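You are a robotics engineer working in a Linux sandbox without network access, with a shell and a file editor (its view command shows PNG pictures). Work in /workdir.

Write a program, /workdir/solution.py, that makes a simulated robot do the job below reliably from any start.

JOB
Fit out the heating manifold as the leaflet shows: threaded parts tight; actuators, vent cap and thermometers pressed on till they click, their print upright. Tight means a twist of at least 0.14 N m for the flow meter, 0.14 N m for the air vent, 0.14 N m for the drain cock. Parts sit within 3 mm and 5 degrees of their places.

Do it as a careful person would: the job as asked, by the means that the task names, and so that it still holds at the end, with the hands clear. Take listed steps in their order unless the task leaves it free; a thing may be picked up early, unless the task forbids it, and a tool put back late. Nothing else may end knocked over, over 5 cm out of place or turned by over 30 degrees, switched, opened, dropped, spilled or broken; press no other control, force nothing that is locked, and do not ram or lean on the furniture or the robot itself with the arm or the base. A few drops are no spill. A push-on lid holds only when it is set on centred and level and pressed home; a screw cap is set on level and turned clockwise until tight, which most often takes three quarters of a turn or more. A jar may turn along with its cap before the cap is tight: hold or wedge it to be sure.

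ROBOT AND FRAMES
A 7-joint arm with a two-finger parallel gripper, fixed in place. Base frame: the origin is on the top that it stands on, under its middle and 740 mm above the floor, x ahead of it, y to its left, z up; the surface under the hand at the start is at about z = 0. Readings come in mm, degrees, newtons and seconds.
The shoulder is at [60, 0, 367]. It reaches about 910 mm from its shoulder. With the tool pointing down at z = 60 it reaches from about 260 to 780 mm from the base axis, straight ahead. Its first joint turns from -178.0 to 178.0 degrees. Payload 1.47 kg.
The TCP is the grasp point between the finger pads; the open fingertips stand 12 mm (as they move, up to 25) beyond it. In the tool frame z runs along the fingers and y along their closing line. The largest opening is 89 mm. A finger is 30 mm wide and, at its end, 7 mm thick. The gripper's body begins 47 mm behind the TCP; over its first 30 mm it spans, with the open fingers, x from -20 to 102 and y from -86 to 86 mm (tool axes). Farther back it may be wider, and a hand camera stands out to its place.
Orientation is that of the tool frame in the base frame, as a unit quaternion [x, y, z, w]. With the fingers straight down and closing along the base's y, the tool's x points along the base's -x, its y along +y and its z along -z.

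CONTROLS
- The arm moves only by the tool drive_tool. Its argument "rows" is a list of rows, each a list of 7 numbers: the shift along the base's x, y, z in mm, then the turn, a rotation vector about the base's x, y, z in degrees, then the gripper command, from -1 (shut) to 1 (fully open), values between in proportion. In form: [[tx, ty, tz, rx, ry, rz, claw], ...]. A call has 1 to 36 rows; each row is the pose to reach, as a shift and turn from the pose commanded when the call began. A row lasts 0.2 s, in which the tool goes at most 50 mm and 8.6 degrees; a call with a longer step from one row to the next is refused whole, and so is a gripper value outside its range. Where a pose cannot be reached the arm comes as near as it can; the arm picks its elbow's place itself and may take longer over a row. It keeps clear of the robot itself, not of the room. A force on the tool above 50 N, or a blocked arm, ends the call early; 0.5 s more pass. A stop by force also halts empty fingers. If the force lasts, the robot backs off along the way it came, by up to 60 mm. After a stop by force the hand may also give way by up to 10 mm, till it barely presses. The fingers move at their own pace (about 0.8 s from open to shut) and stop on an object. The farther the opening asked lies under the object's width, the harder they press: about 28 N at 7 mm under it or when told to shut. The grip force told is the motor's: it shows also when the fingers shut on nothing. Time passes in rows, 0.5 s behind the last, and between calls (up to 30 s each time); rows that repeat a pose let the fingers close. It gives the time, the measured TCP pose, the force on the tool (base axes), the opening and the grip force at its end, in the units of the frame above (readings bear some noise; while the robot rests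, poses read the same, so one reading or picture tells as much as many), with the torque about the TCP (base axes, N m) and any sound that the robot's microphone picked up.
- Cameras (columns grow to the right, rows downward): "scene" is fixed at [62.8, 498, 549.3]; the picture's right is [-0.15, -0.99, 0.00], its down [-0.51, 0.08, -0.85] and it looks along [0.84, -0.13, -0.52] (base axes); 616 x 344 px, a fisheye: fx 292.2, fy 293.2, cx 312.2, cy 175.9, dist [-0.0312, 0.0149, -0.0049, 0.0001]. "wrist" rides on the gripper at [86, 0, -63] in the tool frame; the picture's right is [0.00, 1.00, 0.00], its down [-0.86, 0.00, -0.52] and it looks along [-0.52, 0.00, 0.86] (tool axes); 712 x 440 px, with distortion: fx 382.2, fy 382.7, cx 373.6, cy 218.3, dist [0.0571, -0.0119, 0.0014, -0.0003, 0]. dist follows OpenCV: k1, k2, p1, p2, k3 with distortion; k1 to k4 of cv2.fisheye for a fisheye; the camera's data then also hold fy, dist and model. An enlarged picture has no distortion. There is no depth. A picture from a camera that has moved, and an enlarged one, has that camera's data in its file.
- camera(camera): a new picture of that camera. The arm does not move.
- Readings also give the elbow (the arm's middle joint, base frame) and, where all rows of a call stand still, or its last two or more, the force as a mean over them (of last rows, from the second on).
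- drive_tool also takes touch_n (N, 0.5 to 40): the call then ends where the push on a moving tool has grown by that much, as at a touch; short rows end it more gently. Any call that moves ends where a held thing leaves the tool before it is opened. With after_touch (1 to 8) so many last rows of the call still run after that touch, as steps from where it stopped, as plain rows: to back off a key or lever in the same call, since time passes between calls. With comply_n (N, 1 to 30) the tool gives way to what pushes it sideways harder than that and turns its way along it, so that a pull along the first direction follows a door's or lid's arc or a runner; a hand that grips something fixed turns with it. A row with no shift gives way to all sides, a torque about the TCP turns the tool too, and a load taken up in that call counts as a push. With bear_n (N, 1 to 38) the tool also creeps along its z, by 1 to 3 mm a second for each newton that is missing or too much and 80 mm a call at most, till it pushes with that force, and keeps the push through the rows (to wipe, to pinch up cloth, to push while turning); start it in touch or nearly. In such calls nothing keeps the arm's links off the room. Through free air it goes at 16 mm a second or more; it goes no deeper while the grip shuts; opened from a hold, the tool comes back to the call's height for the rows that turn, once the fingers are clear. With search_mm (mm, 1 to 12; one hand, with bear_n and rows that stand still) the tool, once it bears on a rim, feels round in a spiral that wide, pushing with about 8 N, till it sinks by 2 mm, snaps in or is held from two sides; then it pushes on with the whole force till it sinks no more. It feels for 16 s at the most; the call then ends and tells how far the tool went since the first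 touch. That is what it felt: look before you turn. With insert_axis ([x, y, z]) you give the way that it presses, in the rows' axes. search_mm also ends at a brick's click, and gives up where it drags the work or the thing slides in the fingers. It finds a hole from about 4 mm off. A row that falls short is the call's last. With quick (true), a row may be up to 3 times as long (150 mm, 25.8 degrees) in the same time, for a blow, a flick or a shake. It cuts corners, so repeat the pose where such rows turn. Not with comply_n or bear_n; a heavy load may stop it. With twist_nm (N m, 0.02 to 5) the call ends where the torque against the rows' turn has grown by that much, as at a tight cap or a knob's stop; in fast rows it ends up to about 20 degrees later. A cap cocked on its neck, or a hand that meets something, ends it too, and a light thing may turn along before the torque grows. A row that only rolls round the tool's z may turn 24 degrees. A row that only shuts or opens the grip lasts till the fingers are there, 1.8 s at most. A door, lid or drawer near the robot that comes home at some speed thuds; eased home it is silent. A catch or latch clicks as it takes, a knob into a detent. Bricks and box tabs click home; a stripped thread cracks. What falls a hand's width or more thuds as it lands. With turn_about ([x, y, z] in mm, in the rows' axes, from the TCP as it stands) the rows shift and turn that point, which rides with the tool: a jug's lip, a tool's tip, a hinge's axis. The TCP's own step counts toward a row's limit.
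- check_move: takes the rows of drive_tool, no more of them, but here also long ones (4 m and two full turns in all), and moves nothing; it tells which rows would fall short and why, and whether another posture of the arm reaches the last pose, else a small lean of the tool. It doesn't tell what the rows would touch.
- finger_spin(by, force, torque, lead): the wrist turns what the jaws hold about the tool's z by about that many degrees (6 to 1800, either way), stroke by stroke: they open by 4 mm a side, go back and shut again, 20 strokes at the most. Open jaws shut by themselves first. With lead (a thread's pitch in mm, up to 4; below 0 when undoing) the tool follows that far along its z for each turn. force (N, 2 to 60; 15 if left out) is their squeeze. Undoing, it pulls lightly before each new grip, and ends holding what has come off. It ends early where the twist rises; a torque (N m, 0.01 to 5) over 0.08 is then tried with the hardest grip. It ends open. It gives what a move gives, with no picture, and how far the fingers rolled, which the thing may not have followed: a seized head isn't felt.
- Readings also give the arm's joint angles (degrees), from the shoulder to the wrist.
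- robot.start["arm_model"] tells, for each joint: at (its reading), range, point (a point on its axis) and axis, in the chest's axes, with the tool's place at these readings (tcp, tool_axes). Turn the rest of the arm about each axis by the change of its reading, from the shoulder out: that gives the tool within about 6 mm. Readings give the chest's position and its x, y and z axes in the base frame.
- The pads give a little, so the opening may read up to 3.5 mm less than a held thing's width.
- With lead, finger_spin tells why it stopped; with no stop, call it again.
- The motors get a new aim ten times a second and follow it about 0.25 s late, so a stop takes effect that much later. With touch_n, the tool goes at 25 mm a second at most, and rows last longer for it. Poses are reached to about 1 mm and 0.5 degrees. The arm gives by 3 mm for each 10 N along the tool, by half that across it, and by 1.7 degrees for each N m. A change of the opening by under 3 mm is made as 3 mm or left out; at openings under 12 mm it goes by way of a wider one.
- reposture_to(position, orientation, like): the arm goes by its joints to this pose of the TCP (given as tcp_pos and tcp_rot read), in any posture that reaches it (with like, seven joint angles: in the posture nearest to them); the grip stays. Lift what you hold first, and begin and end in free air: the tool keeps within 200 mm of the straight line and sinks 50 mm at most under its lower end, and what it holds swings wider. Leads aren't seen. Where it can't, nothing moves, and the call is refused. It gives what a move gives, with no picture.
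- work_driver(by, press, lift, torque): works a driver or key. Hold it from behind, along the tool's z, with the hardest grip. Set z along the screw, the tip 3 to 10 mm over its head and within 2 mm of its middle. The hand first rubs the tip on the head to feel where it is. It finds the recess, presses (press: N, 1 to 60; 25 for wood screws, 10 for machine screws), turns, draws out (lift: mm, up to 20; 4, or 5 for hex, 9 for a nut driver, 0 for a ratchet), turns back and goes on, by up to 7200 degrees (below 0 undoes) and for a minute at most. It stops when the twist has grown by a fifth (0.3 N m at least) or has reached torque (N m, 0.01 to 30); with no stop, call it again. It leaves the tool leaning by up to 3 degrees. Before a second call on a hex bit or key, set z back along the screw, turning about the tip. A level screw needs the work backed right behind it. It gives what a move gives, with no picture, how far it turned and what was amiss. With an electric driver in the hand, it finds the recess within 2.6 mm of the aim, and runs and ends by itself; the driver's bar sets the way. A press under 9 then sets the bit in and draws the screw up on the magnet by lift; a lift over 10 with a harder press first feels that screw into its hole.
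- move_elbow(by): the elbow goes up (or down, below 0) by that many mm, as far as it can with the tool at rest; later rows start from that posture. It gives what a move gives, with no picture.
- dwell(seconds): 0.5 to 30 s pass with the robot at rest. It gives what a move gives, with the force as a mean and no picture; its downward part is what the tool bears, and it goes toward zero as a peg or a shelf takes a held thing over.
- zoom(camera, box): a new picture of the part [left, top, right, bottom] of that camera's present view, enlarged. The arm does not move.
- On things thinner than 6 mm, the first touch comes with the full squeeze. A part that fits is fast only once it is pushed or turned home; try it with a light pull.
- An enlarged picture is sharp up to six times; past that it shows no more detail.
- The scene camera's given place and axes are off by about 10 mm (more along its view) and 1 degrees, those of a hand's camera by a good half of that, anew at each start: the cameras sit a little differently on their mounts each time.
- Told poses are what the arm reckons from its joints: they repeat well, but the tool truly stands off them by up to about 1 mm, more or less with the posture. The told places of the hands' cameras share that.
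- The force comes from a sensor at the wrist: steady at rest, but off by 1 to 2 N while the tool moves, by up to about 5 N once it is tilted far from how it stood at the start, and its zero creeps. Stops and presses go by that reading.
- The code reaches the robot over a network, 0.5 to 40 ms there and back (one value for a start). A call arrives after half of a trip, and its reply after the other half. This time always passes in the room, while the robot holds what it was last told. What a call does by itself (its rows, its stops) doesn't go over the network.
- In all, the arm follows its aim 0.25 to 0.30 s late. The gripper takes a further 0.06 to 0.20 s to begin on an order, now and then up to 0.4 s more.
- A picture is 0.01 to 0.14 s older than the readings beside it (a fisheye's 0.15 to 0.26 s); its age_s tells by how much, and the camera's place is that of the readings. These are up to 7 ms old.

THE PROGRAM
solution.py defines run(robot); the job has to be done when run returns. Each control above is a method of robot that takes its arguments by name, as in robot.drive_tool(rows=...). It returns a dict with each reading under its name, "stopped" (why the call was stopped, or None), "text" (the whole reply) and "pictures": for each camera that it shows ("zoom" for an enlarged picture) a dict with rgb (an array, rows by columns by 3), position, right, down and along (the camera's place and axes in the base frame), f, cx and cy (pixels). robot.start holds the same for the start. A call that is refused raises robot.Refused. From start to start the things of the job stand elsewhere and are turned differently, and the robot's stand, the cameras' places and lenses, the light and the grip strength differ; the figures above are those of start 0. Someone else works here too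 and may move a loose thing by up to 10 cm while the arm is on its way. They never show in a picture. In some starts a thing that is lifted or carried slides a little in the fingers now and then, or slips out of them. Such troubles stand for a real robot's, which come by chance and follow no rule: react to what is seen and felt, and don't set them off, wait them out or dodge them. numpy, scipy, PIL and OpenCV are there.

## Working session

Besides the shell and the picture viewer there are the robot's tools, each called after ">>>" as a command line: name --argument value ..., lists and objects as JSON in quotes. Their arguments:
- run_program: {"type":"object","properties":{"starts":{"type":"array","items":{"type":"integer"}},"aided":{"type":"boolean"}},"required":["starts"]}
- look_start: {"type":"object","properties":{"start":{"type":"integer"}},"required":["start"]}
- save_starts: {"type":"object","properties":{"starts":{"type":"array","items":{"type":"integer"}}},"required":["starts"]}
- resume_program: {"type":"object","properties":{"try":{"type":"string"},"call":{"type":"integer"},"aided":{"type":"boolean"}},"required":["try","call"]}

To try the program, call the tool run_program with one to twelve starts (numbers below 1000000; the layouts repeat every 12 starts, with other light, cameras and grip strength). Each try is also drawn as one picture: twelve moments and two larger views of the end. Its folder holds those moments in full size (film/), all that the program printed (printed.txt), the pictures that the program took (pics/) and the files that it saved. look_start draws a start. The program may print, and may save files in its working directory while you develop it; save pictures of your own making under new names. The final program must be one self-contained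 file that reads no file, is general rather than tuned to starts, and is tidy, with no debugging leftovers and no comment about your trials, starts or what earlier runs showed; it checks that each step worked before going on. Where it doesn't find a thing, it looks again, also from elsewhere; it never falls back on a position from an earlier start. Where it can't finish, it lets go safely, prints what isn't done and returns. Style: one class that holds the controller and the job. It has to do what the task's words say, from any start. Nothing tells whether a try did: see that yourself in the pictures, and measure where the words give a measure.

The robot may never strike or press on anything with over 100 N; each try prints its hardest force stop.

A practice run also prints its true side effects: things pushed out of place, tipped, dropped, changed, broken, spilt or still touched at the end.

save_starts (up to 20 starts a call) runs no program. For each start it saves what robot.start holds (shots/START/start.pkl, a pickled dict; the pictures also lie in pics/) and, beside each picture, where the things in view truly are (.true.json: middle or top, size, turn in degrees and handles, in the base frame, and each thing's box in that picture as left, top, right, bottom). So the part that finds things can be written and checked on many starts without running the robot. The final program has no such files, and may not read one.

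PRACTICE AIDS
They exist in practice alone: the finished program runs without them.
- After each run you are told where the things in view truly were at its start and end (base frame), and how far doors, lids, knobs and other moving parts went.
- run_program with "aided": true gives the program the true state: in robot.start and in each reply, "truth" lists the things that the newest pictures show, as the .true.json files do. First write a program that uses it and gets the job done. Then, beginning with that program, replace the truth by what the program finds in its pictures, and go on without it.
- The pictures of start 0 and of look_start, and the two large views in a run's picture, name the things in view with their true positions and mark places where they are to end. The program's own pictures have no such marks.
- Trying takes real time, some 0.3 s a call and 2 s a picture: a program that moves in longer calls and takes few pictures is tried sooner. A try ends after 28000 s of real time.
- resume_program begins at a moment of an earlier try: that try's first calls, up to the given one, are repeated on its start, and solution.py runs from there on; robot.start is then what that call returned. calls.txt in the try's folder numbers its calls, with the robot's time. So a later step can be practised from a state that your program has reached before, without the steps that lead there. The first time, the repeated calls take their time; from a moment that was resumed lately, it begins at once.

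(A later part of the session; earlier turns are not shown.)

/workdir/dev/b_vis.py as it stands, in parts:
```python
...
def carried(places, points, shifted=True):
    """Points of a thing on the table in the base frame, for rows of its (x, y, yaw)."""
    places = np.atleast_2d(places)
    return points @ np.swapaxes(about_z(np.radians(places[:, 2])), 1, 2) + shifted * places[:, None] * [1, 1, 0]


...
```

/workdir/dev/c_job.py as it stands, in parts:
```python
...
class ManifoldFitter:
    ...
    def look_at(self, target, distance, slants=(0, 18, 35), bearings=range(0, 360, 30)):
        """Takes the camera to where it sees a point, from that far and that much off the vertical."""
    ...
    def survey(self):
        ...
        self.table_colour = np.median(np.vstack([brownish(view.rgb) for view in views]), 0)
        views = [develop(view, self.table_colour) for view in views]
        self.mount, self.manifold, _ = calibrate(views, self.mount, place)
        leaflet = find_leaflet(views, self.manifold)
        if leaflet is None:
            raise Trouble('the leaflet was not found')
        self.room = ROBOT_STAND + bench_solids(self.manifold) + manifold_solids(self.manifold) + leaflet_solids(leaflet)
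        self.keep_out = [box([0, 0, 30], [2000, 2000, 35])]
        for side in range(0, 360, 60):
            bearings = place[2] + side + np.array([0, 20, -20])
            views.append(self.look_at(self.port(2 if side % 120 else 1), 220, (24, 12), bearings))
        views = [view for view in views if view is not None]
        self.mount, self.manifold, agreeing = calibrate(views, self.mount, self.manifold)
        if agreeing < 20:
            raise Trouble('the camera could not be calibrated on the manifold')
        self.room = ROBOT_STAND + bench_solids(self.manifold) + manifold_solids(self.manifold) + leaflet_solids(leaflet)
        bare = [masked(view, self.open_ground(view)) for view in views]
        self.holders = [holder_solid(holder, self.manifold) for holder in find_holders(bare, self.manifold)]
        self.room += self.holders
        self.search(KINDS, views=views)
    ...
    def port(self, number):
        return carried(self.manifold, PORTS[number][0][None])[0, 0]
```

```bash
cd /workdir; sed -n 1,360p dev/b_vis.py
```

```text
# ---------------------------------------------------------------- the parts

TABLE, BRASS, WHITE, DARK, STEEL, RED, BLUE, GREEN, WOOD = range(9)


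def thermometer(colour):
    return Record(
        outline=[(0, 0, STEEL), (0, 3, STEEL), (16, 3, colour), (16, 18.7, colour), (16.8, 19.5, colour),
                 (27.7, 19.5, colour), (29, 18.3, colour), (29, 16.9, WHITE), (29, 0, WHITE)],
        nut=None, mark=(colour, 24, 30), rests=(0, 44, 90, 180))


# outline: (height, radius, material from there on), from the foot outwards and up; nut: heights of the hexagon;
# marks: (material, height, radius) of the patch to look for; rests: the tilts in which it can come to rest.
KINDS = {
    'flow meter': Record(
        outline=[(0, 0, BRASS), (0, 6.5, BRASS), (1, 7.5, BRASS), (9, 7.5, BRASS), (9, 12, BRASS), (17, 12, BRASS),
                 (17, 10.5, DARK), (28, 10.5, DARK), (29, 9.5, DARK), (29, 7.5, WHITE), (60, 7.5, WHITE),
                 (61, 6.5, WHITE), (61, 0, WHITE)],
        nut=(9, 17), mark=(WHITE, 45, 9), rests=(96, 0)),
    'drain cock': Record(
        outline=[(0, 0, BRASS), (0, 6.5, BRASS), (1, 7.5, BRASS), (9, 7.5, STEEL), (9, 12.5, STEEL), (18, 12.5, STEEL),
                 (43, 12.5, GREEN), (43, 14.3, GREEN), (54, 14.3, GREEN), (55, 13, GREEN), (55, 0, GREEN)],
        nut=(9, 18), mark=(GREEN, 49, 9), rests=(87, 180, 0)),
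    'air vent': Record(
        outline=[(0, 0, BRASS), (0, 6.5, BRASS), (1, 7.5, BRASS), (9, 7.5, BRASS), (9, 11, BRASS), (16, 11, BRASS),
                 (21, 16.5, BRASS), (50, 16.5, BRASS), (50, 17.3, BRASS), (55, 17.3, BRASS), (55, 4, BRASS),
                 (63, 4, BRASS), (63, 0, BRASS)],
        nut=(9, 16), mark=(BRASS, 34, 17), rests=(88, 0)),
    'actuator': Record(
        outline=[(8, 0, DARK), (8, 15.5, DARK), (0, 15.5, DARK), (0, 19.5, DARK), (9, 19.5, WHITE), (9, 20, WHITE),
                 (27, 20, WHITE), (48.5, 20, WHITE), (51, 17, WHITE), (51, 11, BLUE), (53, 10.5, BLUE), (53, 0, BLUE)],
        nut=None, mark=(WHITE, 30, 20), rests=(90, 0, 180)),
    'valve insert': Record(
        outline=[(0, 0, BRASS), (0, 5.6, BRASS), (1.4, 7, BRASS), (3, 7, BRASS), (4.5, 7, BRASS), (9.6, 7, BRASS),
                 (11.1, 7, BRASS), (15, 7, BRASS), (15, 11, BRASS), (24.1, 11, BRASS), (25, 10.1, BRASS),
                 (25, 1.6, STEEL), (29, 1.6, STEEL), (29, 0, STEEL)],
        nut=None, mark=(BRASS, 20, 11), rests=(0, 74, 90)),
    'lock ring': Record(
        outline=[(0, 10.6, RED), (0, 15.1, RED), (13.5, 15.1, RED), (14, 14.4, RED), (14, 11.9, RED), (12.8, 10.6, RED),
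                 (0, 10.6, RED)],
        nut=None, mark=(RED, 8, 16), rests=(0, 90)),
    'vent cap': Record(
        outline=[(8, 0, DARK), (8, 4.3, DARK), (0, 4.3, DARK), (0, 7.5, DARK), (12.2, 7.5, DARK), (14, 6, DARK),
                 (14, 0, DARK)],
        nut=None, mark=(DARK, 9, 7), rests=(0, 90, 180)),
    'red thermometer': thermometer(RED),
    'blue thermometer': thermometer(BLUE),
}


def length(kind):
    return max(point[0] for point in KINDS[kind].outline)


def resting(kind, tilt, spots):
    """Feet and axes of a part that rests on the table, for rows of (x, y of its middle, bearing of its axis)."""
    lean, way = np.radians(tilt), np.radians(spots[:, 2])
    axes = np.c_[np.sin(lean) * np.cos(way), np.sin(lean) * np.sin(way), np.full(len(way), np.cos(lean))]
    feet = spots - axes * length(kind) / 2
    feet[:, 2] = max(r * np.sin(lean) - h * np.cos(lean) for h, r, _ in KINDS[kind].outline)
    return feet, axes


def underside(kind, feet, axes):
    """The height of a part's lowest point, for one pose or a stack of them."""
    heights, radii, _ = np.array(KINDS[kind].outline).T
    return (feet[..., 2:] + heights * axes[..., 2:] - radii * np.hypot(axes[..., :1], axes[..., 1:2])).min(-1)


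def circle(radius, height, degrees):
    """Points of a level circle and its directions there."""
    c, s = np.cos(np.radians(degrees)), np.sin(np.radians(degrees))
    return np.c_[radius * c, radius * s, height + 0 * c], np.c_[-s, c, 0 * c]


@lru_cache(maxsize=None)
def appearance(kind, slope):
    """Coloured spots and edges that a part shows to a camera that is slope degrees off its axis, towards its x."""
    outline, nut, cell = np.array(KINDS[kind].outline, float), KINDS[kind].nut, 0.8
    skin, paint, edges = [], [], []
    for (h0, r0, material), (h1, r1, _) in zip(outline, outline[1:]):
        for share in np.linspace(0, 1, 2 + int(np.hypot(h1 - h0, r1 - r0) / 0.5)):
            radius = r0 + share * (r1 - r0)
            skin.append(circle(radius, h0 + share * (h1 - h0), np.linspace(0, 360, 2 + int(radius * 13)))[0])
            paint += [material] * len(skin[-1])
        if r0 > 2 and not (nut and nut[0] <= h0 <= nut[1] and r0 > 10.7):
            edges.append(circle(r0, h0, np.arange(0, 360, 170 / r0)))
            if r0 == r1 and abs(h1 - h0) > 3.5 and 10 < slope < 170:
                heights = np.arange(min(h0, h1) + 1, max(h0, h1), 1.5)
                edges += [(np.c_[0 * heights, side * r0 + 0 * heights, heights], np.tile(Z, (len(heights), 1)))
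                          for side in (1, -1)]
    skin, paint, seen = np.vstack(skin), np.array(paint, int), turn(Y * slope)
    middle = Z * length(kind) / 2

    def cells(points):
        return tuple(np.rint((points - middle) @ seen[:, :2] / cell + 56).astype(int).T)

    order = np.argsort(skin @ seen[:, 2])
    front = np.full((113, 113), -1)
    front[cells(skin[order])] = order
    covered = (front >= 0).astype(np.uint8)
    depth = cv2.erode(np.where(covered, skin[front] @ seen[:, 2], -99), np.ones((3, 3)))
    points, ways = (np.vstack(part) for part in zip(*edges))
    shown = (points @ seen[:, 2] > depth[cells(points)] - 1) & (np.abs(ways @ seen[:, 2]) < 0.9)
    stride = 2 if covered.sum() < 1000 else 3 if covered.sum() < 2000 else 4
    spots = front[::stride, ::stride][front[::stride, ::stride] >= 0]
    gap = cv2.distanceTransform(1 - covered, cv2.DIST_L2, 3)[::stride, ::stride] * cell
    halo = middle + (np.argwhere((gap > 2) & (gap < 5)) * stride - 56) * cell @ seen[:, :2].T
    return Record(spots=np.vstack([skin[spots], halo]), paint=np.r_[paint[spots], [TABLE] * len(halo)],
                  area=(stride * cell) ** 2, edges=points[shown], ways=ways[shown])


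# ---------------------------------------------------------------- pictures

def project(view, points):
    local = (points - view.place) @ view.axes
    return local[..., :2] / np.maximum(local[..., 2:], 1) * view.focal + view.centre


def unproject(view, pixels, height):
    """Where the pixels' rays meet a level plane."""
    rays = np.c_[(np.atleast_2d(pixels) - view.centre) / view.focal, np.ones(len(np.atleast_2d(pixels)))] @ view.axes.T
    return view.place + rays * ((height - view.place[2]) / np.minimum(rays[:, 2:], -0.05))


def sample(image, pixels):
    """Values of an image at pixels[row, column]; zero outside."""
    return cv2.remap(image, pixels.astype(np.float32), None, cv2.INTER_LINEAR)


def soft(x, width):
    return 0.5 + 0.5 * np.tanh(x / width)


def materials(rgb, table_colour, boards):
    """For each material, how well every pixel fits it (-1 to 1), with colours taken relative to the table's.

    Within the mask boards, wood passes for table.
    """
    logs = np.log(cv2.GaussianBlur(rgb.astype(np.float32), (0, 0), 0.6) / np.float32(table_colour) + 0.08)
    tones = np.dstack([logs[..., 1], logs[..., 0] - logs[..., 1], logs[..., 1] - logs[..., 2]])
    tones[boards] -= np.clip(tones[boards], 0, (0.25, 0, 0.22))
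    bare = (np.hypot(tones[..., 1], tones[..., 2]) < 0.17) & (np.abs(tones[..., 0]) < 0.55)
    bare = bare.astype(np.float32)[..., None]
    nearby = cv2.blur(tones * bare, (61, 61)) / (cv2.blur(bare, (61, 61))[..., None] + 0.05)
    light, warm, yellow = np.moveaxis(tones, 2, 0)
    shade, local_warm, local_yellow = np.moveaxis(tones - nearby, 2, 0)
    red = soft(warm - 0.22 - 0.6 * np.maximum(yellow, 0), 0.1)
    green = soft(-warm - 0.45, 0.1) * soft(yellow + 0.2, 0.1)
    blue = soft(-yellow - 0.48, 0.07)
    grey = soft(-local_warm - local_yellow - 0.19, 0.07) * soft(-yellow - 0.06, 0.06) * (1 - green) * (1 - blue)
    glare = soft(light - 0.65, 0.12) * (0.55 + 0.45 * soft(yellow + 0.2, 0.08)) * soft(warm + 0.4, 0.05)
    brass = np.maximum(soft(yellow - 0.2, 0.08) * (1 - red) * (1 - green), glare)
    table = soft(0.15 - np.hypot(local_warm, local_yellow), 0.05) * soft(0.5 - shade, 0.12)
    white = grey * soft(light - 0.1, 0.2)
    dark = np.maximum(grey * soft(0.3 - shade, 0.2), 0.7 * soft(-0.7 - shade, 0.2) * (1 - red) * (1 - brass))
    wood = soft(light - 0.3, 0.12) * soft(yellow + 0.08, 0.08)
    return 2 * np.stack([table, brass, white, dark, np.maximum(grey, 0.48 * table), red, blue, green, wood]) - 1


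def brownish(rgb):
    """The pixels that may be the table's top."""
    pixels = rgb[::4, ::4].reshape(-1, 3) + 1.0
    ratios = pixels[:, :2] / pixels[:, 1:]
    return pixels[((ratios > 1.16) & (ratios < 1.7)).all(1) & (pixels[:, 1] > 45)]


def edge_field(rgb, blur=1.0):
    """Every pixel's edge, with its direction's angle doubled and its strength between 0 and 1."""
    logs = cv2.GaussianBlur(np.log(rgb.astype(np.float32) + 25), (0, 0), blur)
    dx, dy = cv2.Sobel(logs, -1, 1, 0), cv2.Sobel(logs, -1, 0, 1)
    field = np.dstack([(dy * dy - dx * dx).sum(2), -2 * (dx * dy).sum(2)])
    return field / (np.linalg.norm(field, axis=2, keepdims=True) + 0.5)


def colour_fit(view, fits, points, paint):
    """How well the pixel of each point in points[guess, point] fits its paint."""
    column, row = np.moveaxis(np.rint(project(view, points)).astype(int), -1, 0)
    return fits[paint, np.clip(row, 0, fits.shape[1] - 1), np.clip(column, 0, fits.shape[2] - 1)]


def edge_fit(view, points, ways):
    """How well the picture's edges follow the directions ways at points[guess, point]."""
    pixels = project(view, points)
    dx, dy = np.moveaxis(unit(project(view, points + ways) - pixels), -1, 0)
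    field = sample(view.edges, pixels)
    return field[..., 0] * (dx * dx - dy * dy) + field[..., 1] * 2 * dx * dy


def facing(view, kind, feet, axes):
    """A part's appearance in a view, and for each guess at its pose the frame that it rides in."""
    sight = view.place - feet - axes * length(kind) / 2
    across = unit(np.cross(axes, sight) + 1e-6)
    frames = np.stack([np.cross(across, axes), across, axes], 1)
    return appearance(kind, 6 * round(angle(axes[0], sight[0]) / 6)), frames


def part_colour_score(view, fits, kind, feet, axes):
    """For each guess, the area in square mm that agrees with the part less the area that does not."""
    looks, frames = facing(view, kind, feet, axes)
    agree = colour_fit(view, fits, looks.spots @ frames + feet[:, None], looks.paint)
    return np.where(looks.paint == TABLE, 0.25 * (agree - np.abs(agree)), agree).sum(1) * looks.area


def part_edge_score(view, kind, feet, axes):
    looks, frames = facing(view, kind, feet, axes)
    return edge_fit(view, looks.edges @ frames + feet[:, None], looks.ways @ frames).mean(1)


def climb(score, start, spread, rounds=5, tries=60):
    """Random search for the best score near start; score takes a stack of guesses."""
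    random = np.random.default_rng(0)
    best, spread = np.array(start, float), np.array(spread, float)
    for _ in range(rounds):
        guesses = best + spread * np.vstack([0 * best, random.normal(size=(tries, len(best)))])
        scores = score(guesses)
        best, spread = guesses[scores.argmax()], spread * 0.55
    return best, scores.max()


def corners(solid):
    """Points whose hull is the solid."""
    if solid[15]:
        rim = circle(1, 0, np.arange(0, 360, 20))[0]
    else:
        rim = np.array([[1, 1, 0], [1, -1, 0], [-1, -1, 0], [-1, 1, 0]])
    return solid[:3] + np.vstack([rim + Z, rim - Z]) * solid[12:15] @ solid[3:12].reshape(3, 3).T


def cover(view, hulls):
    """Mask of the pixels that the hulls of the point sets cover."""
    mask = np.zeros(view.rgb.shape[:2], np.uint8)
    for points in hulls:
        depth = (points - view.place) @ view.axes[:, 2] - 10
        ahead = depth > 0
        if not ahead.any():
            continue
        share = (depth[ahead, None] / (depth[ahead, None] - depth[~ahead]))[..., None]
        cut = points[ahead, None] + share * (points[~ahead] - points[ahead, None])
        pixels = project(view, np.vstack([points[ahead], cut.reshape(-1, 3)]))
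        cv2.fillConvexPoly(mask, cv2.convexHull(np.rint(pixels).astype(np.int32)), 1)
    return mask > 0


def hand_hulls(opening):
    """Point sets in the tool frame whose hulls take in the fingers and their links."""
    hulls = []
    for side in (1, -1):
        for stations in (((-1, 12.5, -1, 8), (12, 16, -1, 8), (21, 16, -1, 10)),
                         ((21, 16, -1, 18), (46, 16, -1, 20)),
                         ((44, 18, -1, 30), (70, 20, -30, 48), (100, 20, -30, 48))):
            hulls.append(np.array([(x, side * (opening / 2 + y), fingertip(opening) - back)
                                   for back, half, inner, outer in stations
                                   for x in (half, -half) for y in (inner, outer)]))
    return hulls


def camera_axes(picture):
    return Rotation.from_matrix(np.c_[picture['right'], picture['down'], picture['along']]).as_matrix()


def make_view(picture, tool_pos, tool_rot, opening):
    """A picture without its distortion, with the pose of the hand that took it."""
    rgb = picture['rgb']
    focal, centre = np.array([picture['f'], picture.get('fy', picture['f'])]), np.array([picture['cx'], picture['cy']])
    valid = np.ones(rgb.shape[:2], np.uint8)
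    if 'dist' in picture:
        lens = np.array([[focal[0], 0, centre[0]], [0, focal[1], centre[1]], [0, 0, 1]])
        maps = cv2.initUndistortRectifyMap(lens, np.array(picture['dist']), None, lens, rgb.shape[1::-1], cv2.CV_32FC1)
        rgb = cv2.remap(rgb, *maps, cv2.INTER_CUBIC, borderMode=cv2.BORDER_REPLICATE)
        valid = cv2.remap(valid, *maps, cv2.INTER_NEAREST)
    valid[[0, -1]] = valid[:, [0, -1]] = 0
    return Record(rgb=rgb, told_focal=focal, centre=centre, valid=valid > 0, tool_pos=tool_pos, tool_rot=tool_rot,
                  opening=opening)


def aim(view, mount):
    """Sets a view's camera from the mount: place, rotation vector and per cent of focal length."""
    view.place = view.tool_pos + view.tool_rot @ mount[:3]
    view.axes = view.tool_rot @ turn(mount[3:6])
    view.focal = view.told_focal * (1 + mount[6] / 100)
    return view


def develop(view, table_colour, holders=()):
    """Works out a view's materials and edges, blank where the hand is in the way."""
    clear = view.valid & ~cover(view, [hull @ view.tool_rot.T + view.tool_pos for hull in hand_hulls(view.opening)])
    view.clear = clear
    view.fits = (materials(view.rgb, table_colour, cover(view, map(corners, holders))) * clear).astype(np.float16)
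    view.edges = edge_field(view.rgb) * clear[..., None]
    return view


def masked(view, mask):
    """A copy of a view that is blank outside a mask."""
    return Record(**{**vars(view), 'fits': view.fits * mask, 'edges': view.edges * mask[..., None]})


def peaks(image, blur, least):
    """Pixels (column, row) where the blurred image has a local maximum, the highest first."""
    smooth = cv2.GaussianBlur(image.astype(np.float32), (0, 0), blur)
    rows, columns = np.nonzero((smooth > least) & (smooth >= cv2.dilate(smooth, np.ones((int(2 * blur) | 3,) * 2))))
    kept = []
    for pixel in np.c_[columns, rows][np.argsort(-smooth[rows, columns])[:400]]:
        if all(np.hypot(*(pixel - other)) > 2 * blur for other in kept):
            kept.append(pixel)
    return np.array(kept, float).reshape(-1, 2)


# ---------------------------------------------------------------- the manifold and its surroundings

THREADED, VALVE, WELL = (68, (8.5, 9.2, 12.5, 13)), (72, (7, 8.2, 13.8, 15)), (74, (3.3, 4.4, 7.5))
PORTS = [(np.array([x, y, form[0]], float), form[1])
         for x, middle in ((48, THREADED), (-48, VALVE))
         for y, form in ((-120, THREADED), (-60, middle), (0, middle), (60, middle), (120, WELL))]


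def carried(places, points, shifted=True):
    """Points of a thing on the table in the base frame, for rows of its (x, y, yaw)."""
    places = np.atleast_2d(places)
    return points @ np.swapaxes(about_z(np.radians(places[:, 2])), 1, 2) + shifted * places[:, None] * [1, 1, 0]


def patch(xs, ys, z, material):
    return [(x, y, z, material) for x in xs for y in ys]


def manifold_spots():
    spots = patch((45, 48, 51), range(152, 188, 3), 67, RED) + patch((-45, -48, -51), range(152, 188, 3), 67, BLUE)
    spots += patch((-58, -48, -38, 38, 48, 58), [y + d for y in (-90, -30, 30, 90) for d in (-6, 6)], 57, STEEL)
    for place, radii in PORTS:
        spots += [(*point, BRASS) for point in place + circle(radii[-1] - 2, 0, np.arange(0, 360, 40))[0]]
    return np.array(spots)


def paint_score(views, spots, places):
    """Mean agreement of coloured spots (x, y, z, material) with the views that see them, for rows of (x, y, yaw)."""
    agree = np.stack([colour_fit(view, view.fits, carried(places, spots[:, :3]), spots[:, 3].astype(int))
                      for view in views]).astype(float)
    return (agree.sum(0) / np.maximum(np.abs(agree).sum(0), 0.8)).mean(1)


def line_score(views, lines, places):
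    """Mean agreement of straight edges, given by their ends, with the views, for rows of (x, y, yaw)."""
    points = np.vstack([np.linspace(a, b, 30) for a, b in lines])
    ways = np.repeat([unit(np.subtract(b, a)) for a, b in lines], 30, 0)
    return sum(edge_fit(view, carried(places, points), carried(places, ways, False)).mean(1) for view in views)


def find_manifold(view):
    """Rough (x, y, yaw) of the manifold from its red and blue handles, or None."""
    spots, found = manifold_spots(), [(None, 0.45)]
    reds, blues = (unproject(view, peaks(view.fits[colour] > 0, 5, 0.25), 67) for colour in (RED, BLUE))
    for red in reds:
        for blue in blues:
            if abs(np.linalg.norm(red - blue) - 96) < 14:
                yaw = bearing(red - blue)
```

```bash
cd /workdir; sed -n 360,683p dev/b_vis.py; cat dev/z_dev.py; cat dev/e13.py dev/e12.py dev/e10.py dev/off.py
```

```text
                yaw = bearing(red - blue)
                guess = np.r_[((red + blue) / 2 - 169 * heading(yaw + 90))[:2], yaw]
                found.append(climb(lambda places: paint_score([view], spots, places), guess, (10, 10, 3), 6, 150))
    return max(found, key=lambda item: item[1])[0]


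def find_leaflet(views, manifold):
    """(x, y, yaw) of the leaflet, which stands like a tent behind the manifold, or None."""
    face = [(-96.5 * (1 - share), y, 265 * share, WHITE) for share in (0.02, 0.1, 0.25, 0.5)
            for y in range(-204, 205, 24)]
    spots = np.array(face + patch((-103, -115), range(-200, 201, 20), 0, TABLE)
                     + patch((-95, -85, -75), (-235, -218, 218, 235), 0, TABLE))
    lines = [((-96.5, -210, 0), (-96.5, 210, 0))] + [((-96.5, y, 0), (0, y, 265)) for y in (-210, 210)]
    guess = manifold + 300 * heading(manifold[2])
    place, score = climb(lambda places: paint_score(views, spots, places), guess, (50, 60, 10), 7, 300)
    return climb(lambda places: line_score(views, lines, places), place, (4, 6, 1), 5, 200)[0] if score > 0.4 else None


def find_holders(views, manifold):
    """(x, y, yaw) of the two wooden boards on the table."""
    spots = np.array(patch((-48, -24, 0, 24, 48), range(-82, 83, 18), 14, WOOD)
                     + patch((-66, 66), range(-80, 81, 16), 0, TABLE)
                     + patch(range(-48, 49, 16), (-101, 101), 0, TABLE))
    rim = [(-55, -90, 14), (55, -90, 14), (55, 90, 14), (-55, 90, 14)]
    lines = list(zip(rim, rim[1:] + rim[:1]))
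    cells = carried(manifold, np.mgrid[-370:370:10, -590:590:10, 14:15].reshape(3, -1).T)
    wood = np.max([colour_fit(view, view.fits, cells, WOOD) - np.maximum(colour_fit(view, view.fits, cells, WHITE), 0)
                   for view in views], 0).reshape(74, 118)
    found = []
    for column, row in peaks(wood > 0, 4, 0.5)[:5].astype(int):
        guesses = np.array([[*cells[0, row * 118 + column, :2], yaw] for yaw in range(0, 180, 15)])
        place, score = climb(lambda places: paint_score(views, spots, places),
                             guesses[paint_score(views, spots, guesses).argmax()], (14, 14, 7), 6, 100)
        if score > 0.45:
            found.append((score, climb(lambda places: line_score(views, lines, places), place, (3, 3, 1.5), 5, 120)[0]))
    return [place for _, place in sorted(found, key=lambda item: -item[0])[:2]]


def placed(place, solids):
    """Solids given in the frame (x, y, yaw) of a thing on the table, in the base frame."""
    rot = turn(Z * place[2])
    return [np.r_[rot @ s[:3] + place * [1, 1, 0], (rot @ s[3:12].reshape(3, 3)).ravel(), s[12:]] for s in solids]


def bracket_solids(place):
    return placed(place, [box([0, y, 2], [96, 14, 2]) for y in (-90, 90)])


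def manifold_solids(place):
    solids = []
    for x in (48, -48):
        solids += [box([x, -3, 38], [19, 150, 18]), box([x, 169, 62], [6, 22, 7])]
        solids += [box([x, y, 10], [19, 14, 10]) for y in (-90, 90)]
        solids += [cylinder(np.array([x, 0, 38.0]), Y, 146, 197, 19.5)]
        solids += [cylinder(np.array([x, y, 38.0]), -X, 0, 34, 12.8) for y in (-60, 0, 60)]
    solids += [cylinder(port, Z, -20, 0, radii[-1]) for port, radii in PORTS]
    solids += [cylinder(port, Z, -20, -10, 19) for port, radii in PORTS if radii == VALVE[1]]
    return placed(place, solids) + bracket_solids(place)


def bench_solids(place):
    """The walls behind and beside the bench that the manifold is screwed to, and what stands at its far end."""
    return placed(place, [box([620, 0, 500], [200, 1200, 500]), box([0, 830, 500], [1200, 200, 500]),
                          box([0, -900, 70], [900, 290, 70]), box([365, -520, 55], [60, 95, 55])])


def leaflet_solids(place):
    faces = [box([side * 48, 0, 132], [4, 212, 143], turn(Y * -20 * side)) for side in (1, -1)]
    return placed(place, faces + [box([0, 0, 70], [40, 210, 70])])


def holder_solid(place, manifold):
    """The board at the ball valves' end is the thinner one."""
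    half = 6 if (place - manifold)[:2] @ heading(manifold[2] + 90)[:2] > 0 else 8
    return placed(place, [box([0, 0, half], [56, 91, half])])[0]


def part_solids(part):
    """Cylinders round a part, the corners of its hexagon included."""
    outline, nut = KINDS[part.kind].outline, KINDS[part.kind].nut
    steps = [(h0, h1, max(r0, r1)) for (h0, r0, _), (h1, r1, _) in zip(outline, outline[1:]) if h1 > h0]
    bands = []
    for low, high, radius in steps:
        radius *= 1.15 if (low, high) == nut else 1
        if bands and abs(bands[-1][2] - radius) < 1.1:
            bands[-1] = (bands[-1][0], high, max(radius, bands[-1][2]))
        else:
            bands.append((low, high, radius))
    return [cylinder(part.foot, part.axis, *band) for band in bands]


def middle(part):
    return part.foot + part.axis * length(part.kind) / 2


@lru_cache(maxsize=None)
def skin(kind):
    """Points all over a part, in its frame."""
    outline = np.array(KINDS[kind].outline, float)[:, :2]
    rings = np.vstack([np.linspace(a, b, 2 + int(np.linalg.norm(b - a) / 2.5)) for a, b in zip(outline, outline[1:])])
    return np.vstack([circle(radius, height, np.linspace(0, 360, 4 + int(3 * radius)))[0] for height, radius in rings])


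def surface(part):
    return part.foot + skin(part.kind) @ frame_along(part.axis).T


def gap_to(solids, part):
    return clearance(solids, surface(part)[None], np.zeros(1))[0]


def overlap(a, b):
    """Whether two sightings are too close to be different parts."""
    if a.kind != b.kind and (a.examined or b.examined):
        return min(gap_to(part_solids(one), other) for one, other in ((a, b), (b, a))) < -4
    ends = [part.foot + part.axis * np.linspace(5, length(part.kind) - 5, 5)[:, None] for part in (a, b)]
    widths = [max(point[1] for point in KINDS[part.kind].outline) for part in (a, b)]
    return np.linalg.norm((ends[0][:, None] - ends[1])[..., :2], axis=-1).min() < max(max(widths), 0.6 * sum(widths))


def loose_part(kind, foot, axis, tilt=None):
    """A stray part does not simply rest on the table; an examined one has been looked at from several sides."""
    return Record(kind=kind, foot=foot, axis=axis, tilt=tilt, trust=0, outline=0, stray=False, examined=False)


def sighting(view, fits, kind, foot, axis):
    """A part at a pose, with how much of it the view shows and how well."""
    looks, frames = facing(view, kind, foot[None], axis[None])
    agree = colour_fit(view, fits, looks.spots @ frames + foot, looks.paint)[0].astype(float)
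    body, shown = looks.paint != TABLE, agree != 0
    groups = [agree[(looks.paint == paint) & shown] for paint in set(looks.paint[body])]
    match = [group.mean() for group in groups if len(group) > 0.08 * body.sum()] or [-1]
    halo, part = agree[~body & shown], loose_part(kind, foot, axis)
    part.shown, part.match, part.apart = shown[body].mean(), np.mean(match), halo.mean() if len(halo) else 0
    part.score = part_colour_score(view, fits, kind, foot[None], axis[None])[0]
    return part


def settle(view, fits, kind, tilt, spot, spread):
    """A sighting of a resting part at the spot near a guess where its edges fit the view best."""
    spot, outline = climb(lambda spots: part_edge_score(view, kind, *resting(kind, tilt, spots)),
                          spot, spread * np.array([1, 1, 3 * bool(tilt % 180)]),
                          4 + (spread > 1), int(60 * spread ** 1.7))
    (foot,), (axis,) = resting(kind, tilt, spot[None])
    part = sighting(view, fits, kind, foot, axis)
    part.tilt, part.outline = tilt, outline
    part.worth = part.score * (outline + 0.1) ** 2 * (1 if tilt == KINDS[kind].rests[0] else 0.7)
    return part


def parts_at(view, fits, kind, tilt, pixel):
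    """Sightings of a part that rests with a tilt and has its mark near a pixel."""
    def score(spots):
        return part_colour_score(view, fits, kind, *resting(kind, tilt, spots))

    _, height, radius = KINDS[kind].mark
    steps = (-14, -7, 0, 7, 14) if radius > 20 else (-5, 0, 5)
    guesses = []
    for way in range(0, 360, 30) if tilt % 180 else [0]:
        (foot,), (axis,) = resting(kind, tilt, np.array([[0.0, 0, way]]))
        mark = foot + axis * height
        spots = np.r_[(unproject(view, pixel, mark[2])[0] - mark)[:2], way] + [(x, y, 0) for x in steps for y in steps]
        scores = score(spots)
        guesses.append((scores.max(), spots[scores.argmax()]))
    guesses.sort(key=lambda guess: -guess[0])
    other_way = [guess for guess in guesses if angle(heading(guess[1][2]), heading(guesses[0][1][2])) > 100]
    for best, spot in guesses[:1] + other_way[:1]:
        if best > -60 and best >= min(guesses[0][0], 0.6 * guesses[0][0]):
            spot = climb(score, spot, (3, 3, 10 * bool(tilt % 180)), 4, 40)[0]
            (foot,), (axis,) = resting(kind, tilt, spot[None])
            part = sighting(view, fits, kind, foot, axis)
            if part.match > 0.1 and part.shown > 0.45 and part.score > 30:
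                yield settle(view, fits, kind, tilt, spot, 0.9)


def marks(view, fits, kind):
    """The pixels at which a view may show the mark of a kind of part."""
    material, _, radius = KINDS[kind].mark
    scale = view.focal[0] * max(-view.axes[2, 2], 0.5) / view.place[2]
    return peaks(fits[material] > 0, 0.5 * radius * scale, 2.4 / radius if radius > 20 else 0.18)[:12]


def find_parts(view, fits, kinds):
    """The parts that a view shows resting on the table."""
    found = []
    for kind in kinds:
        for pixel in marks(view, fits, kind):
            for tilt in KINDS[kind].rests:
                found += parts_at(view, fits, kind, tilt, pixel)
    kept = []
    for part in sorted(found, key=lambda part: -part.worth):
        if part.outline > 0.12 and not any(overlap(part, other) for other in kept):
            kept.append(part)
    return [part for part in kept if part.match > 0.25 and part.apart > 0.2 and part.shown > 0.6
            and part.outline > (0.15 if part.kind == 'air vent' else 0.33)]


def find_stray(views, kind, point):
    """The part, lying any way at all, that fits several views best with its mark somewhere near a point."""
    material, height, radius = KINDS[kind].mark
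    half = length(kind) / 2

    def poses(rows):
        axes = unit(rows[:, 3:])
        return rows[:, :3] - axes * half, axes

    def sunk(rows):
        return np.maximum(0, -0.5 - underside(kind, *poses(rows)))

    def colours(rows):
        return np.mean([part_colour_score(view, view.fits, kind, *poses(rows)) for view in views], 0) - 30 * sunk(rows)

    def edges(rows):
        return np.mean([part_edge_score(view, kind, *poses(rows)) for view in views], 0) - 0.05 * sunk(rows)

    cells = point * [1, 1, 0] + np.mgrid[-18:19:3, -18:19:3, 8:80:3].reshape(3, -1).T
    blurred = [cv2.GaussianBlur((view.fits[material] > 0).astype(np.float32), (0, 0),
                                0.5 * radius * view.focal[0] / np.linalg.norm(view.place - point)) for view in views]
    mark = cells[sum(np.sqrt(sample(image, project(view, cells)[None])[0])
                     for image, view in zip(blurred, views)).argmax()]
    shifts = np.mgrid[-1:2, -1:2, -2:2].reshape(3, -1).T * np.clip(0.35 * radius, 4, 8)
    guesses = []
    for tilt in range(0, 181, 30):
        for way in range(0, 360, 30) if tilt % 180 else [0]:
            axis = turn(heading(way) * tilt)[:, 2]
            rows = np.c_[mark + axis * (half - height) + shifts, np.tile(axis, (len(shifts), 1))]
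            scores = colours(rows)
            guesses.append((scores.max(), rows[scores.argmax()]))
    starts, found = [], []
    for _, row in sorted(guesses, key=lambda guess: -guess[0]):
        if len(starts) < 8 and all(angle(row[3:], other[3:]) > 40 for other in starts):
            starts.append(row)
    for row in starts:
        row = climb(colours, row, (3, 3, 3, 0.2, 0.2, 0.2), 4, 80)[0]
        for spread in (2.5, 1):
            row, fit = climb(edges, np.r_[row[:3], unit(row[3:])],
                             spread * np.array([1, 1, 1, 0.05, 0.05, 0.05]), 4, 120)
        if kind == 'lock ring' and row[5] < 0:
            row[3:] *= -1
        found.append((max(colours(row[None])[0], 1) * (fit + 0.1) ** 2, fit, *poses(row[None])))
    _, fit, (foot,), (axis,) = max(found, key=lambda item: item[0])
    seen = [sighting(view, view.fits, kind, foot, axis) for view in views]
    shown = np.array([part.shown for part in seen]) + 1e-3
    part = loose_part(kind, foot, axis, angle(axis, Z))
    part.outline = fit / max(shown.mean(), 0.55)
    part.worth = part.outline + 0.25 * np.average([part.match for part in seen], weights=shown)
    return part


def find_rim(view, middle, radii, reach):
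    """Best middle of level concentric edges within reach of a guess, and how well they show."""
    points, ways = (np.vstack(part) for part in zip(*(circle(r, 0, np.arange(0, 360, 12)) for r in radii)))
    for span in (reach, reach / 8):
        steps = np.linspace(-span, span, 17)
        middles = middle + np.array([(x, y, 0) for x in steps for y in steps])
        scores = edge_fit(view, middles[:, None] + points, ways).mean(1)
        middle = middles[scores.argmax()]
    return middle, scores.max()


def calibrate(views, mount, place):
    """Refines the camera's mount and the manifold's place together, from the ports' rims in all views.

    The hand points a little off its told orientation, differently in each view.
    """
    guess = first = np.r_[mount, place, np.zeros(3 * len(views))]
    stiffness = np.r_[1 / np.array([30, 30, 30, 6, 6, 6, 1]), 0, 0, 0, np.full(3 * len(views), 1.3)]

    def ports(x, k):
        """Where the ports seem to be in a view."""
        hand = aim(views[k], x[:7]).tool_pos
        world = carried(x[7:10], np.array([port for port, _ in PORTS]))[0]
        return hand + (world - hand) @ turn(x[10:].reshape(-1, 3)[k])

    def misses(x, sightings):
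        errors = [(project(views[k], ports(x, k)[list(seen)]) - list(seen.values())).ravel()
                  for k, seen in enumerate(sightings) if seen]
        return np.concatenate([(x - first) * stiffness] + errors)

    for reach in (14, 5, 2):
        sightings = [{} for _ in views]
        for k, view in enumerate(views):
            for number, port in enumerate(ports(guess, k)):
                around = project(view, port + circle(16, 0, np.arange(0, 360, 45))[0])
                if sample(view.clear.astype(np.float32), around[None]).min() > 0.9:
                    middle, score = find_rim(view, port, PORTS[number][1], reach)
                    if score > 0.2:
                        sightings[k][number] = project(view, middle)
        result = least_squares(misses, guess, loss='cauchy', f_scale=0.7, max_nfev=40, args=[sightings])
        guess = result.x
    for view in views:
        aim(view, guess[:7])
    return guess[:7], guess[7:10], int((np.abs(result.fun[len(guess):]) < 0.7).sum()) // 2


def dial_marks():
    """Points on a dial's ticks and letters and on the blank between them, with the print upright along y."""
    strokes = [(-7.8, -7.4, -4.4, -7.4), (-6.1, -7.4, -6.1, -10.9), (-3.4, -7.3, -3.4, -10.9), (0.4, -7.3, 0.4, -10.9),
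               (3.5, -7.3, 3.5, -10.9), (5.2, -7.3, 5.2, -10.9), (0.8, -7.4, 2, -10.7), (3.1, -7.4, 2, -10.7),
               (5.6, -7.4, 7.2, -7.4), (5.6, -9.2, 7.2, -9.2)] + [(-3, y, -0.8, y) for y in (-7.4, -9, -10.7)]
    letters = np.vstack([np.linspace((a, b, 0), (c, d, 0), 4) for a, b, c, d in strokes])
    ticks = np.vstack([circle(r, 0, np.arange(-30, 211, 30))[0] for r in np.linspace(12.8, 15.6, 8)])
    blank = np.vstack([circle(r, 0, np.r_[-15:200:30, 225:316:10])[0] for r in (13.5, 15)])
    return np.vstack([letters, ticks]), blank


def read_dial(view, centre):
    """The bearing in which a level dial's print points up, and how clearly the view shows it."""
    scale = view.focal[0] / np.linalg.norm(view.place - centre)
    grey = view.rgb[..., 0].astype(np.float32)
    paper = cv2.morphologyEx(grey, cv2.MORPH_CLOSE, np.ones((int(1.6 * scale) | 1,) * 2))
    ink = np.tanh((paper - grey) / (paper + 20) / 0.12) * (paper > 70) * view.clear
    inked, blank = dial_marks()

    def score(guesses, blur):
        image = cv2.GaussianBlur(ink.astype(np.float32), (0, 0), blur * scale)
        middles, turns = centre + guesses[:, None, :3], about_z(np.radians(-guesses[:, 3]))
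        dark, light = (sample(image, project(view, middles + points @ turns)) for points in (inked, blank))
        return dark.mean(1) - light.mean(1)

    guesses = np.mgrid[-2.5:2.6:0.5, -2.5:2.6:0.5, 0:1, 0:360:2].reshape(4, -1).T
    guess = guesses[score(guesses, 0.35).argmax()]
    guess, clarity = climb(lambda rows: score(rows, 0.15), guess, (0.4, 0.4, 0.8, 1.5), 6, 300)
    return guess[3] + 90, clarity


import pickle, os, time, traceback
np.set_printoptions(precision=1, suppress=True, linewidth=200)


class Dev(ManifoldFitter):
    def __init__(self, robot, resume=None):
        self.calls, self.shots, self.logf, self.truth = 0, 0, open('log.txt', 'w'), {}
        if resume:
            self.__dict__.update(pickle.load(open(f'/workdir/runs/{resume[0]}/ck{resume[1]}.pkl', 'rb')))
            self.robot, self.state = robot, robot.start
            self.__dict__.setdefault('blanks', []); self.__dict__.setdefault('lost', dict.fromkeys(KINDS, 0))
            self.room = ROBOT_STAND + self.room[len(ROBOT_STAND):]
        else:
            super().__init__(robot)

    def log(self, *a):
        print(*a, file=self.logf, flush=True)

    def call(self, control, **a):
        brief = {k: v for k, v in a.items() if k not in ('rows', 'like', 'turn_about', 'orientation', 'position', 'camera', 'box')}
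        if 'rows' in a:
            brief['n'], brief['last'] = len(a['rows']), np.round(a['rows'][-1], 1).tolist()
        try:
            r = super().call(control, **a)
        except self.robot.Refused as e:
            self.log(self.calls, control, brief, 'REFUSED', e, self.joints, np.round(a.get('like', 0), 1), np.round(a.get('position', 0)))
            raise
        self.calls += 1
        extra = [l for l in r['text'].split('\n') if not l.startswith(('clock', 'tcp_', 'wrist_force', 'torque:', 'opening', 'finger_force', 'joint angles', 'elbow', 'chest', 'truth', 'joints allow', 'stops so far', 'stopped in', 'mean force'))]
        if control == 'check_move' and 'would fall short' in r:
            self.log(self.calls, 'SHORT', self.joints, r['text'])
        if control == 'reposture_to':
            brief = self.joints.round().astype(int)
        if 'tcp_pos' in r and control not in ('camera', 'zoom'):
            self.log(self.calls, f"t={r['clock']:.0f}", control[:5], brief, 'p', self.pos, 'F', r['wrist_force'], 'T', r['torque'], 'w', r['opening'], 'g', r['finger_force'], '|', r['stopped'] or '', ' '.join(extra)[:400])
        if control in ('camera', 'zoom'):
            self.last_truth = r.get('truth') or []
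        for t in r.get('truth') or []:
            self.truth[t['name'], round(t['centre'][0] / 8), round(t['centre'][1] / 8)] = t
        if control in ('camera', 'zoom') and getattr(self, 'watch', None):
            T = [t for t in r.get('truth') or [] if self.watch in t['name']]
            if T:
                t = min(T, key=lambda t: np.linalg.norm(np.array(t['centre']) - self.pos))
                self.log('   TRUE', {k: v for k, v in t.items() if k not in ('box', 'name')})
        return r

    def snap(self, *a, **k):
        v = super().snap(*a, **k)
        self.shots += 1
        self.log(self.calls, 'shot', self.shots)
        cv2.imwrite(f's{self.shots:03}.png', v.rgb[:, :, ::-1])
        pickle.dump({k: x for k, x in v.__dict__.items() if k not in ('fits', 'edges', 'clear', 'rgb', 'valid')} | {'T': self.table_colour, 'truth': self.last_truth}, open(f's{self.shots:03}.pkl', 'wb'))
        return v

    def check(self, note=''):
        pickle.dump({k: v for k, v in self.__dict__.items() if k not in ('robot', 'logf')}, open(f'ck{self.calls}.pkl', 'wb'))
        self.log('CHECK', self.calls, note)

    def nearest_truth(self, kind, near):
        T = [t for t in self.state.get('truth') or [] if kind in t['name']]
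        return min(T, key=lambda t: np.linalg.norm(np.array(t['centre']) - near), default=None)

    def fit(self, step):
        self.check(f'{step.kind} {step.port}')
        self.watch = step.kind
        try:
            super().fit(step)
        except Exception as e:
            self.log('TROUBLE', e, '' if isinstance(e, (Trouble, self.robot.Refused)) else 'BUG ' + traceback.format_exc())
            raise

    def make_room(self):
        self.check('make_room')
        self.log('LOOSE', [(p.kind, middle(p).round().tolist(), p.tilt) for p in self.loose])
        try:
            super().make_room()
        except Exception as e:
            self.log('TROUBLE', e, '' if isinstance(e, (Trouble, self.robot.Refused)) else 'BUG ' + traceback.format_exc())
            raise

    def take(self, part, plan):
        self.watch = part.kind
        self.log('TAKE', part.kind, middle(part), part.axis * 10, 'lean', plan.hold.lean, plan.hold.flip, 'cost', round(plan.cost))
        super().take(part, plan)

    def locate(self, part, view):
        seen = super().locate(part, view)
        self.log('   SEEN', seen and (middle(seen), round(seen.outline, 2)))
        return seen

    def examine(self, kind, point):
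        self.watch = kind
        found = super().examine(kind, point)
        self.log('EXAMINE', kind, point, found and (middle(self.loose[-1]), round(self.loose[-1].tilt), bool(self.loose[-1].stray), round(self.loose[-1].worth, 2)))
        return found

    def drag(self, part):
        self.log('DRAG', part.kind, middle(part))
        return super().drag(part)

    def bring_over(self, target):
        place = super().bring_over(target)
        if place is not None and self.state.get('truth') is not None and False:
            frame = self.rot @ self.held.rot.T
            guess = self.pos - frame @ self.held.pos + frame[:, 2] * length(self.held.kind) / 2
            self.snap(guess, length(self.held.kind) + 45)
            self.log('   HOLD guess', guess)
        return place

    def set_in(self, step):
        self.check('set_in')
        super().set_in(step)

    def recover(self):
        self.log('RECOVER')
        try:
            super().recover()
        except Exception as e:
            self.log('TROUBLE in recover', e, '' if isinstance(e, (Trouble, self.robot.Refused)) else 'BUG ' + traceback.format_exc())
            raise


_print = print
def print(*a, **k):
    if k or not a or str(a[0]) != 'setback:':
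        _print(*a, **k)

def run(robot):
    j = Dev(robot)
    j.search = lambda *a, **k: None
    j.survey()
    del j.search
    j.check('surveyed')
    j.log('MANIFOLD', np.round(j.manifold, 2).tolist(), j.port(0), j.port(9), np.round(j.mount, 2).tolist())

class Probe(Dev):
    def bring_over(self, target):
        self.tell()
        return Record(pos=self.pos - Z * target.rise, rot=self.rot, ways=[Z * target.rise, -self.rot[:, 2] * 50], opening=25)

    def tell(self):
        self.snap(self.pos + self.rot[:, 2] * 20, 50)
        for t in self.last_truth:
            if 'vent' in t['name']: self.log('   TRUTH', t['name'], t['centre'], t.get('tilt'), t.get('foot_top_z'), 'tcp', self.pos, 'z', self.rot[:, 2] * 10, 'y', self.rot[:, 1] * 10)

    def captive(self):
        self.tell()
        ok = super().captive()
        self.log('   CAPTIVE', ok)
        return ok


def run(robot):
    j = Probe(robot, resume=('040_start25', 623))
    j.opening = 0; j.held = hold_of('vent cap', 0, 0)
    j.log('port', j.port(0))
    try: j.set_in(j.steps[8])
    except Trouble as e: j.log('TROUBLE', e)
    j.tell()


class Dropper(Dev):
    chance = 1.0

    def set_in(self, step):
        rng = np.random.default_rng(int(abs(self.mount[0] * 1e4)) + self.calls)
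        if not hasattr(step, 'dropped') and rng.random() < self.chance:
            step.dropped = True
            place = self.plan_place(self.held, self.port_target(step), self.joints)
            route = place and (self.route(place.postures[1], 22) or self.route(place.postures[1], 9))
            if route:
                way = [self.joints] + route
                Q = np.vstack([np.linspace(a, b, 60) for a, b in zip(way, way[1:])]); leg = np.repeat(np.arange(len(way) - 1), 60)
                R, P = link_frames(Q)[3]
                keep = [0]
                for k in range(len(Q)):
                    if np.linalg.norm(P[k] - P[keep[-1]]) > 25 or np.linalg.norm(turn_between(R[keep[-1]], R[k])) > 6: keep.append(k)
                i = max(0, int(rng.random() * len(keep)) - 2)
                for q in way[1:leg[keep[i]] + 1] + [Q[keep[i]]]: self.swing_to(q)
                ks = (keep[i + 1:i + 5] + [keep[-1]] * 4)[:4]
                op = 2 * (self.held.width + 8) / FULL_OPENING - 1
                self.call('drive_tool', rows=[[*(P[k] - self.pos).tolist(), *turn_between(self.rot, R[k]).tolist(), -1 if n < 1 else op] for n, k in enumerate(ks)])
                self.call('dwell', seconds=1); self.set_fingers(0)
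                self.log('DROP', step.kind, P[ks[1]]); self.check('dropped')
                self.expect_hold()
        super().set_in(step)


def run(robot):
    Dropper(robot).work()
import sys,os; sys.path.insert(0,'/workdir/dev'); from tile import tile
_src=''.join(open(f'/workdir/dev/{f}.py').read() for f in ('a_geo','b_vis','b_grip','c_job','d_job','z_dev')); open('/workdir/dev/_all.py','w').write(_src)
exec(compile(_src,'/workdir/dev/_all.py','exec'))
import glob
def rundir(p): return sorted(glob.glob('/workdir/runs/'+p+'*'))[-1]
def offline(run,call):
    j=Dev.__new__(Dev); j.state={'joint angles':[34.7,3.6,7.3,113,-.5,63.4,-137.8],'opening':88.9}
    j.__dict__.update(keep_out=[],misses=[],barred=[],clicks=0,blanks=[],lost=dict.fromkeys(KINDS,0))
    j.__dict__.update(pickle.load(open(f'{rundir(run)}/ck{call}.pkl','rb'))); j.logf=sys.stdout; j.room=ROBOT_STAND+j.room[len(ROBOT_STAND):]
    return j
def shot(run,i,holders=()):
    d=pickle.load(open(f'{rundir(run)}/s{i:03}.pkl','rb')); v=Record(**d); v.rgb=cv2.imread(f'{rundir(run)}/s{i:03}.png')[:,:,::-1].copy()
    v.valid=np.ones(v.rgb.shape[:2],bool); v.valid[[0,-1]]=v.valid[:,[0,-1]]=False
    return develop(v,d['T'],holders)
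```

```bash
cd /workdir; python3 - <<'E'
p='dev/c_job.py'; s=open(p).read()
old="""        for side in range(0, 360, 60):
            bearings = place[2] + side + np.array([0, 20, -20])
            views.append(self.look_at(self.port(2 if side % 120 else 1), 220, (24, 12), bearings))
"""
new="""        for end, sides in ((-80, (0, 90, 180, 270)), (80, (270, 180, 90, 0))):
            target = carried(self.manifold, np.array([[20, end, 70]]))[0, 0]
            views += [self.look_at(target, 220, (24, 12), place[2] + side + np.array([0, 20, -20, 40, -40]))
                      for side in sides]
"""
assert old in s; open(p,'w').write(s.replace(old,new))
E
cat dev/cal4.py; ./m e13
```

```text
exec(open('/workdir/dev/off.py').read())
TRUE={0:(400.22,24.04,-45),5:(400.22,24.04,-45),1:(258.8,-117.38,-45),2:(266,200,0),4:(266,200,0),9:(266,200,0),11:(266,200,0),3:(266,100,0),7:(266,100,0),10:(266,100,0),6:(266,150,0),8:(216,150,0)}
ports=np.array([p for p,_ in PORTS])
def collect(d,most=99):
    F=sorted(glob.glob(d+'/ck*.pkl'),key=lambda f:int(f.split('ck')[-1][:-4]))
    c=pickle.load(open(F[0],'rb')); S=[]; run=os.path.basename(d)
    for i in range(1,min(c['shots'],most)+1):
        v=shot(run,i); aim(v,c['mount']); seen=[]
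        for k,port in enumerate(carried(c['manifold'],ports)[0]):
            around=project(v,port+circle(16,0,np.arange(0,360,45))[0])
            if sample(v.clear.astype(np.float32),around[None]).min()>0.9:
                m,s=find_rim(v,port,PORTS[k][1],3)
                if s>0.2: seen.append((k,project(v,m)))
        if seen: S.append((Record(tool_pos=v.tool_pos,tool_rot=v.tool_rot,told_focal=v.told_focal,centre=v.centre),[k for k,_ in seen],np.array([p for _,p in seen])))
    return dict(run=run,S=S,x=np.r_[c['mount'],c['manifold']],true=np.array(TRUE[int(d.split('start')[1])%12],float))
if __name__=='__main__':
    D=[]
    for d in sorted(glob.glob('/workdir/runs/0[34]*')):
        if glob.glob(d+'/ck*.pkl') and os.path.exists(d+'/s001.pkl'):
            try: D.append(collect(d,12))
            except Exception as e: print(d,repr(e))
    pickle.dump(D,open('/workdir/dev/sight.pkl','wb')); print(len(D),[len(x['S']) for x in D])
```

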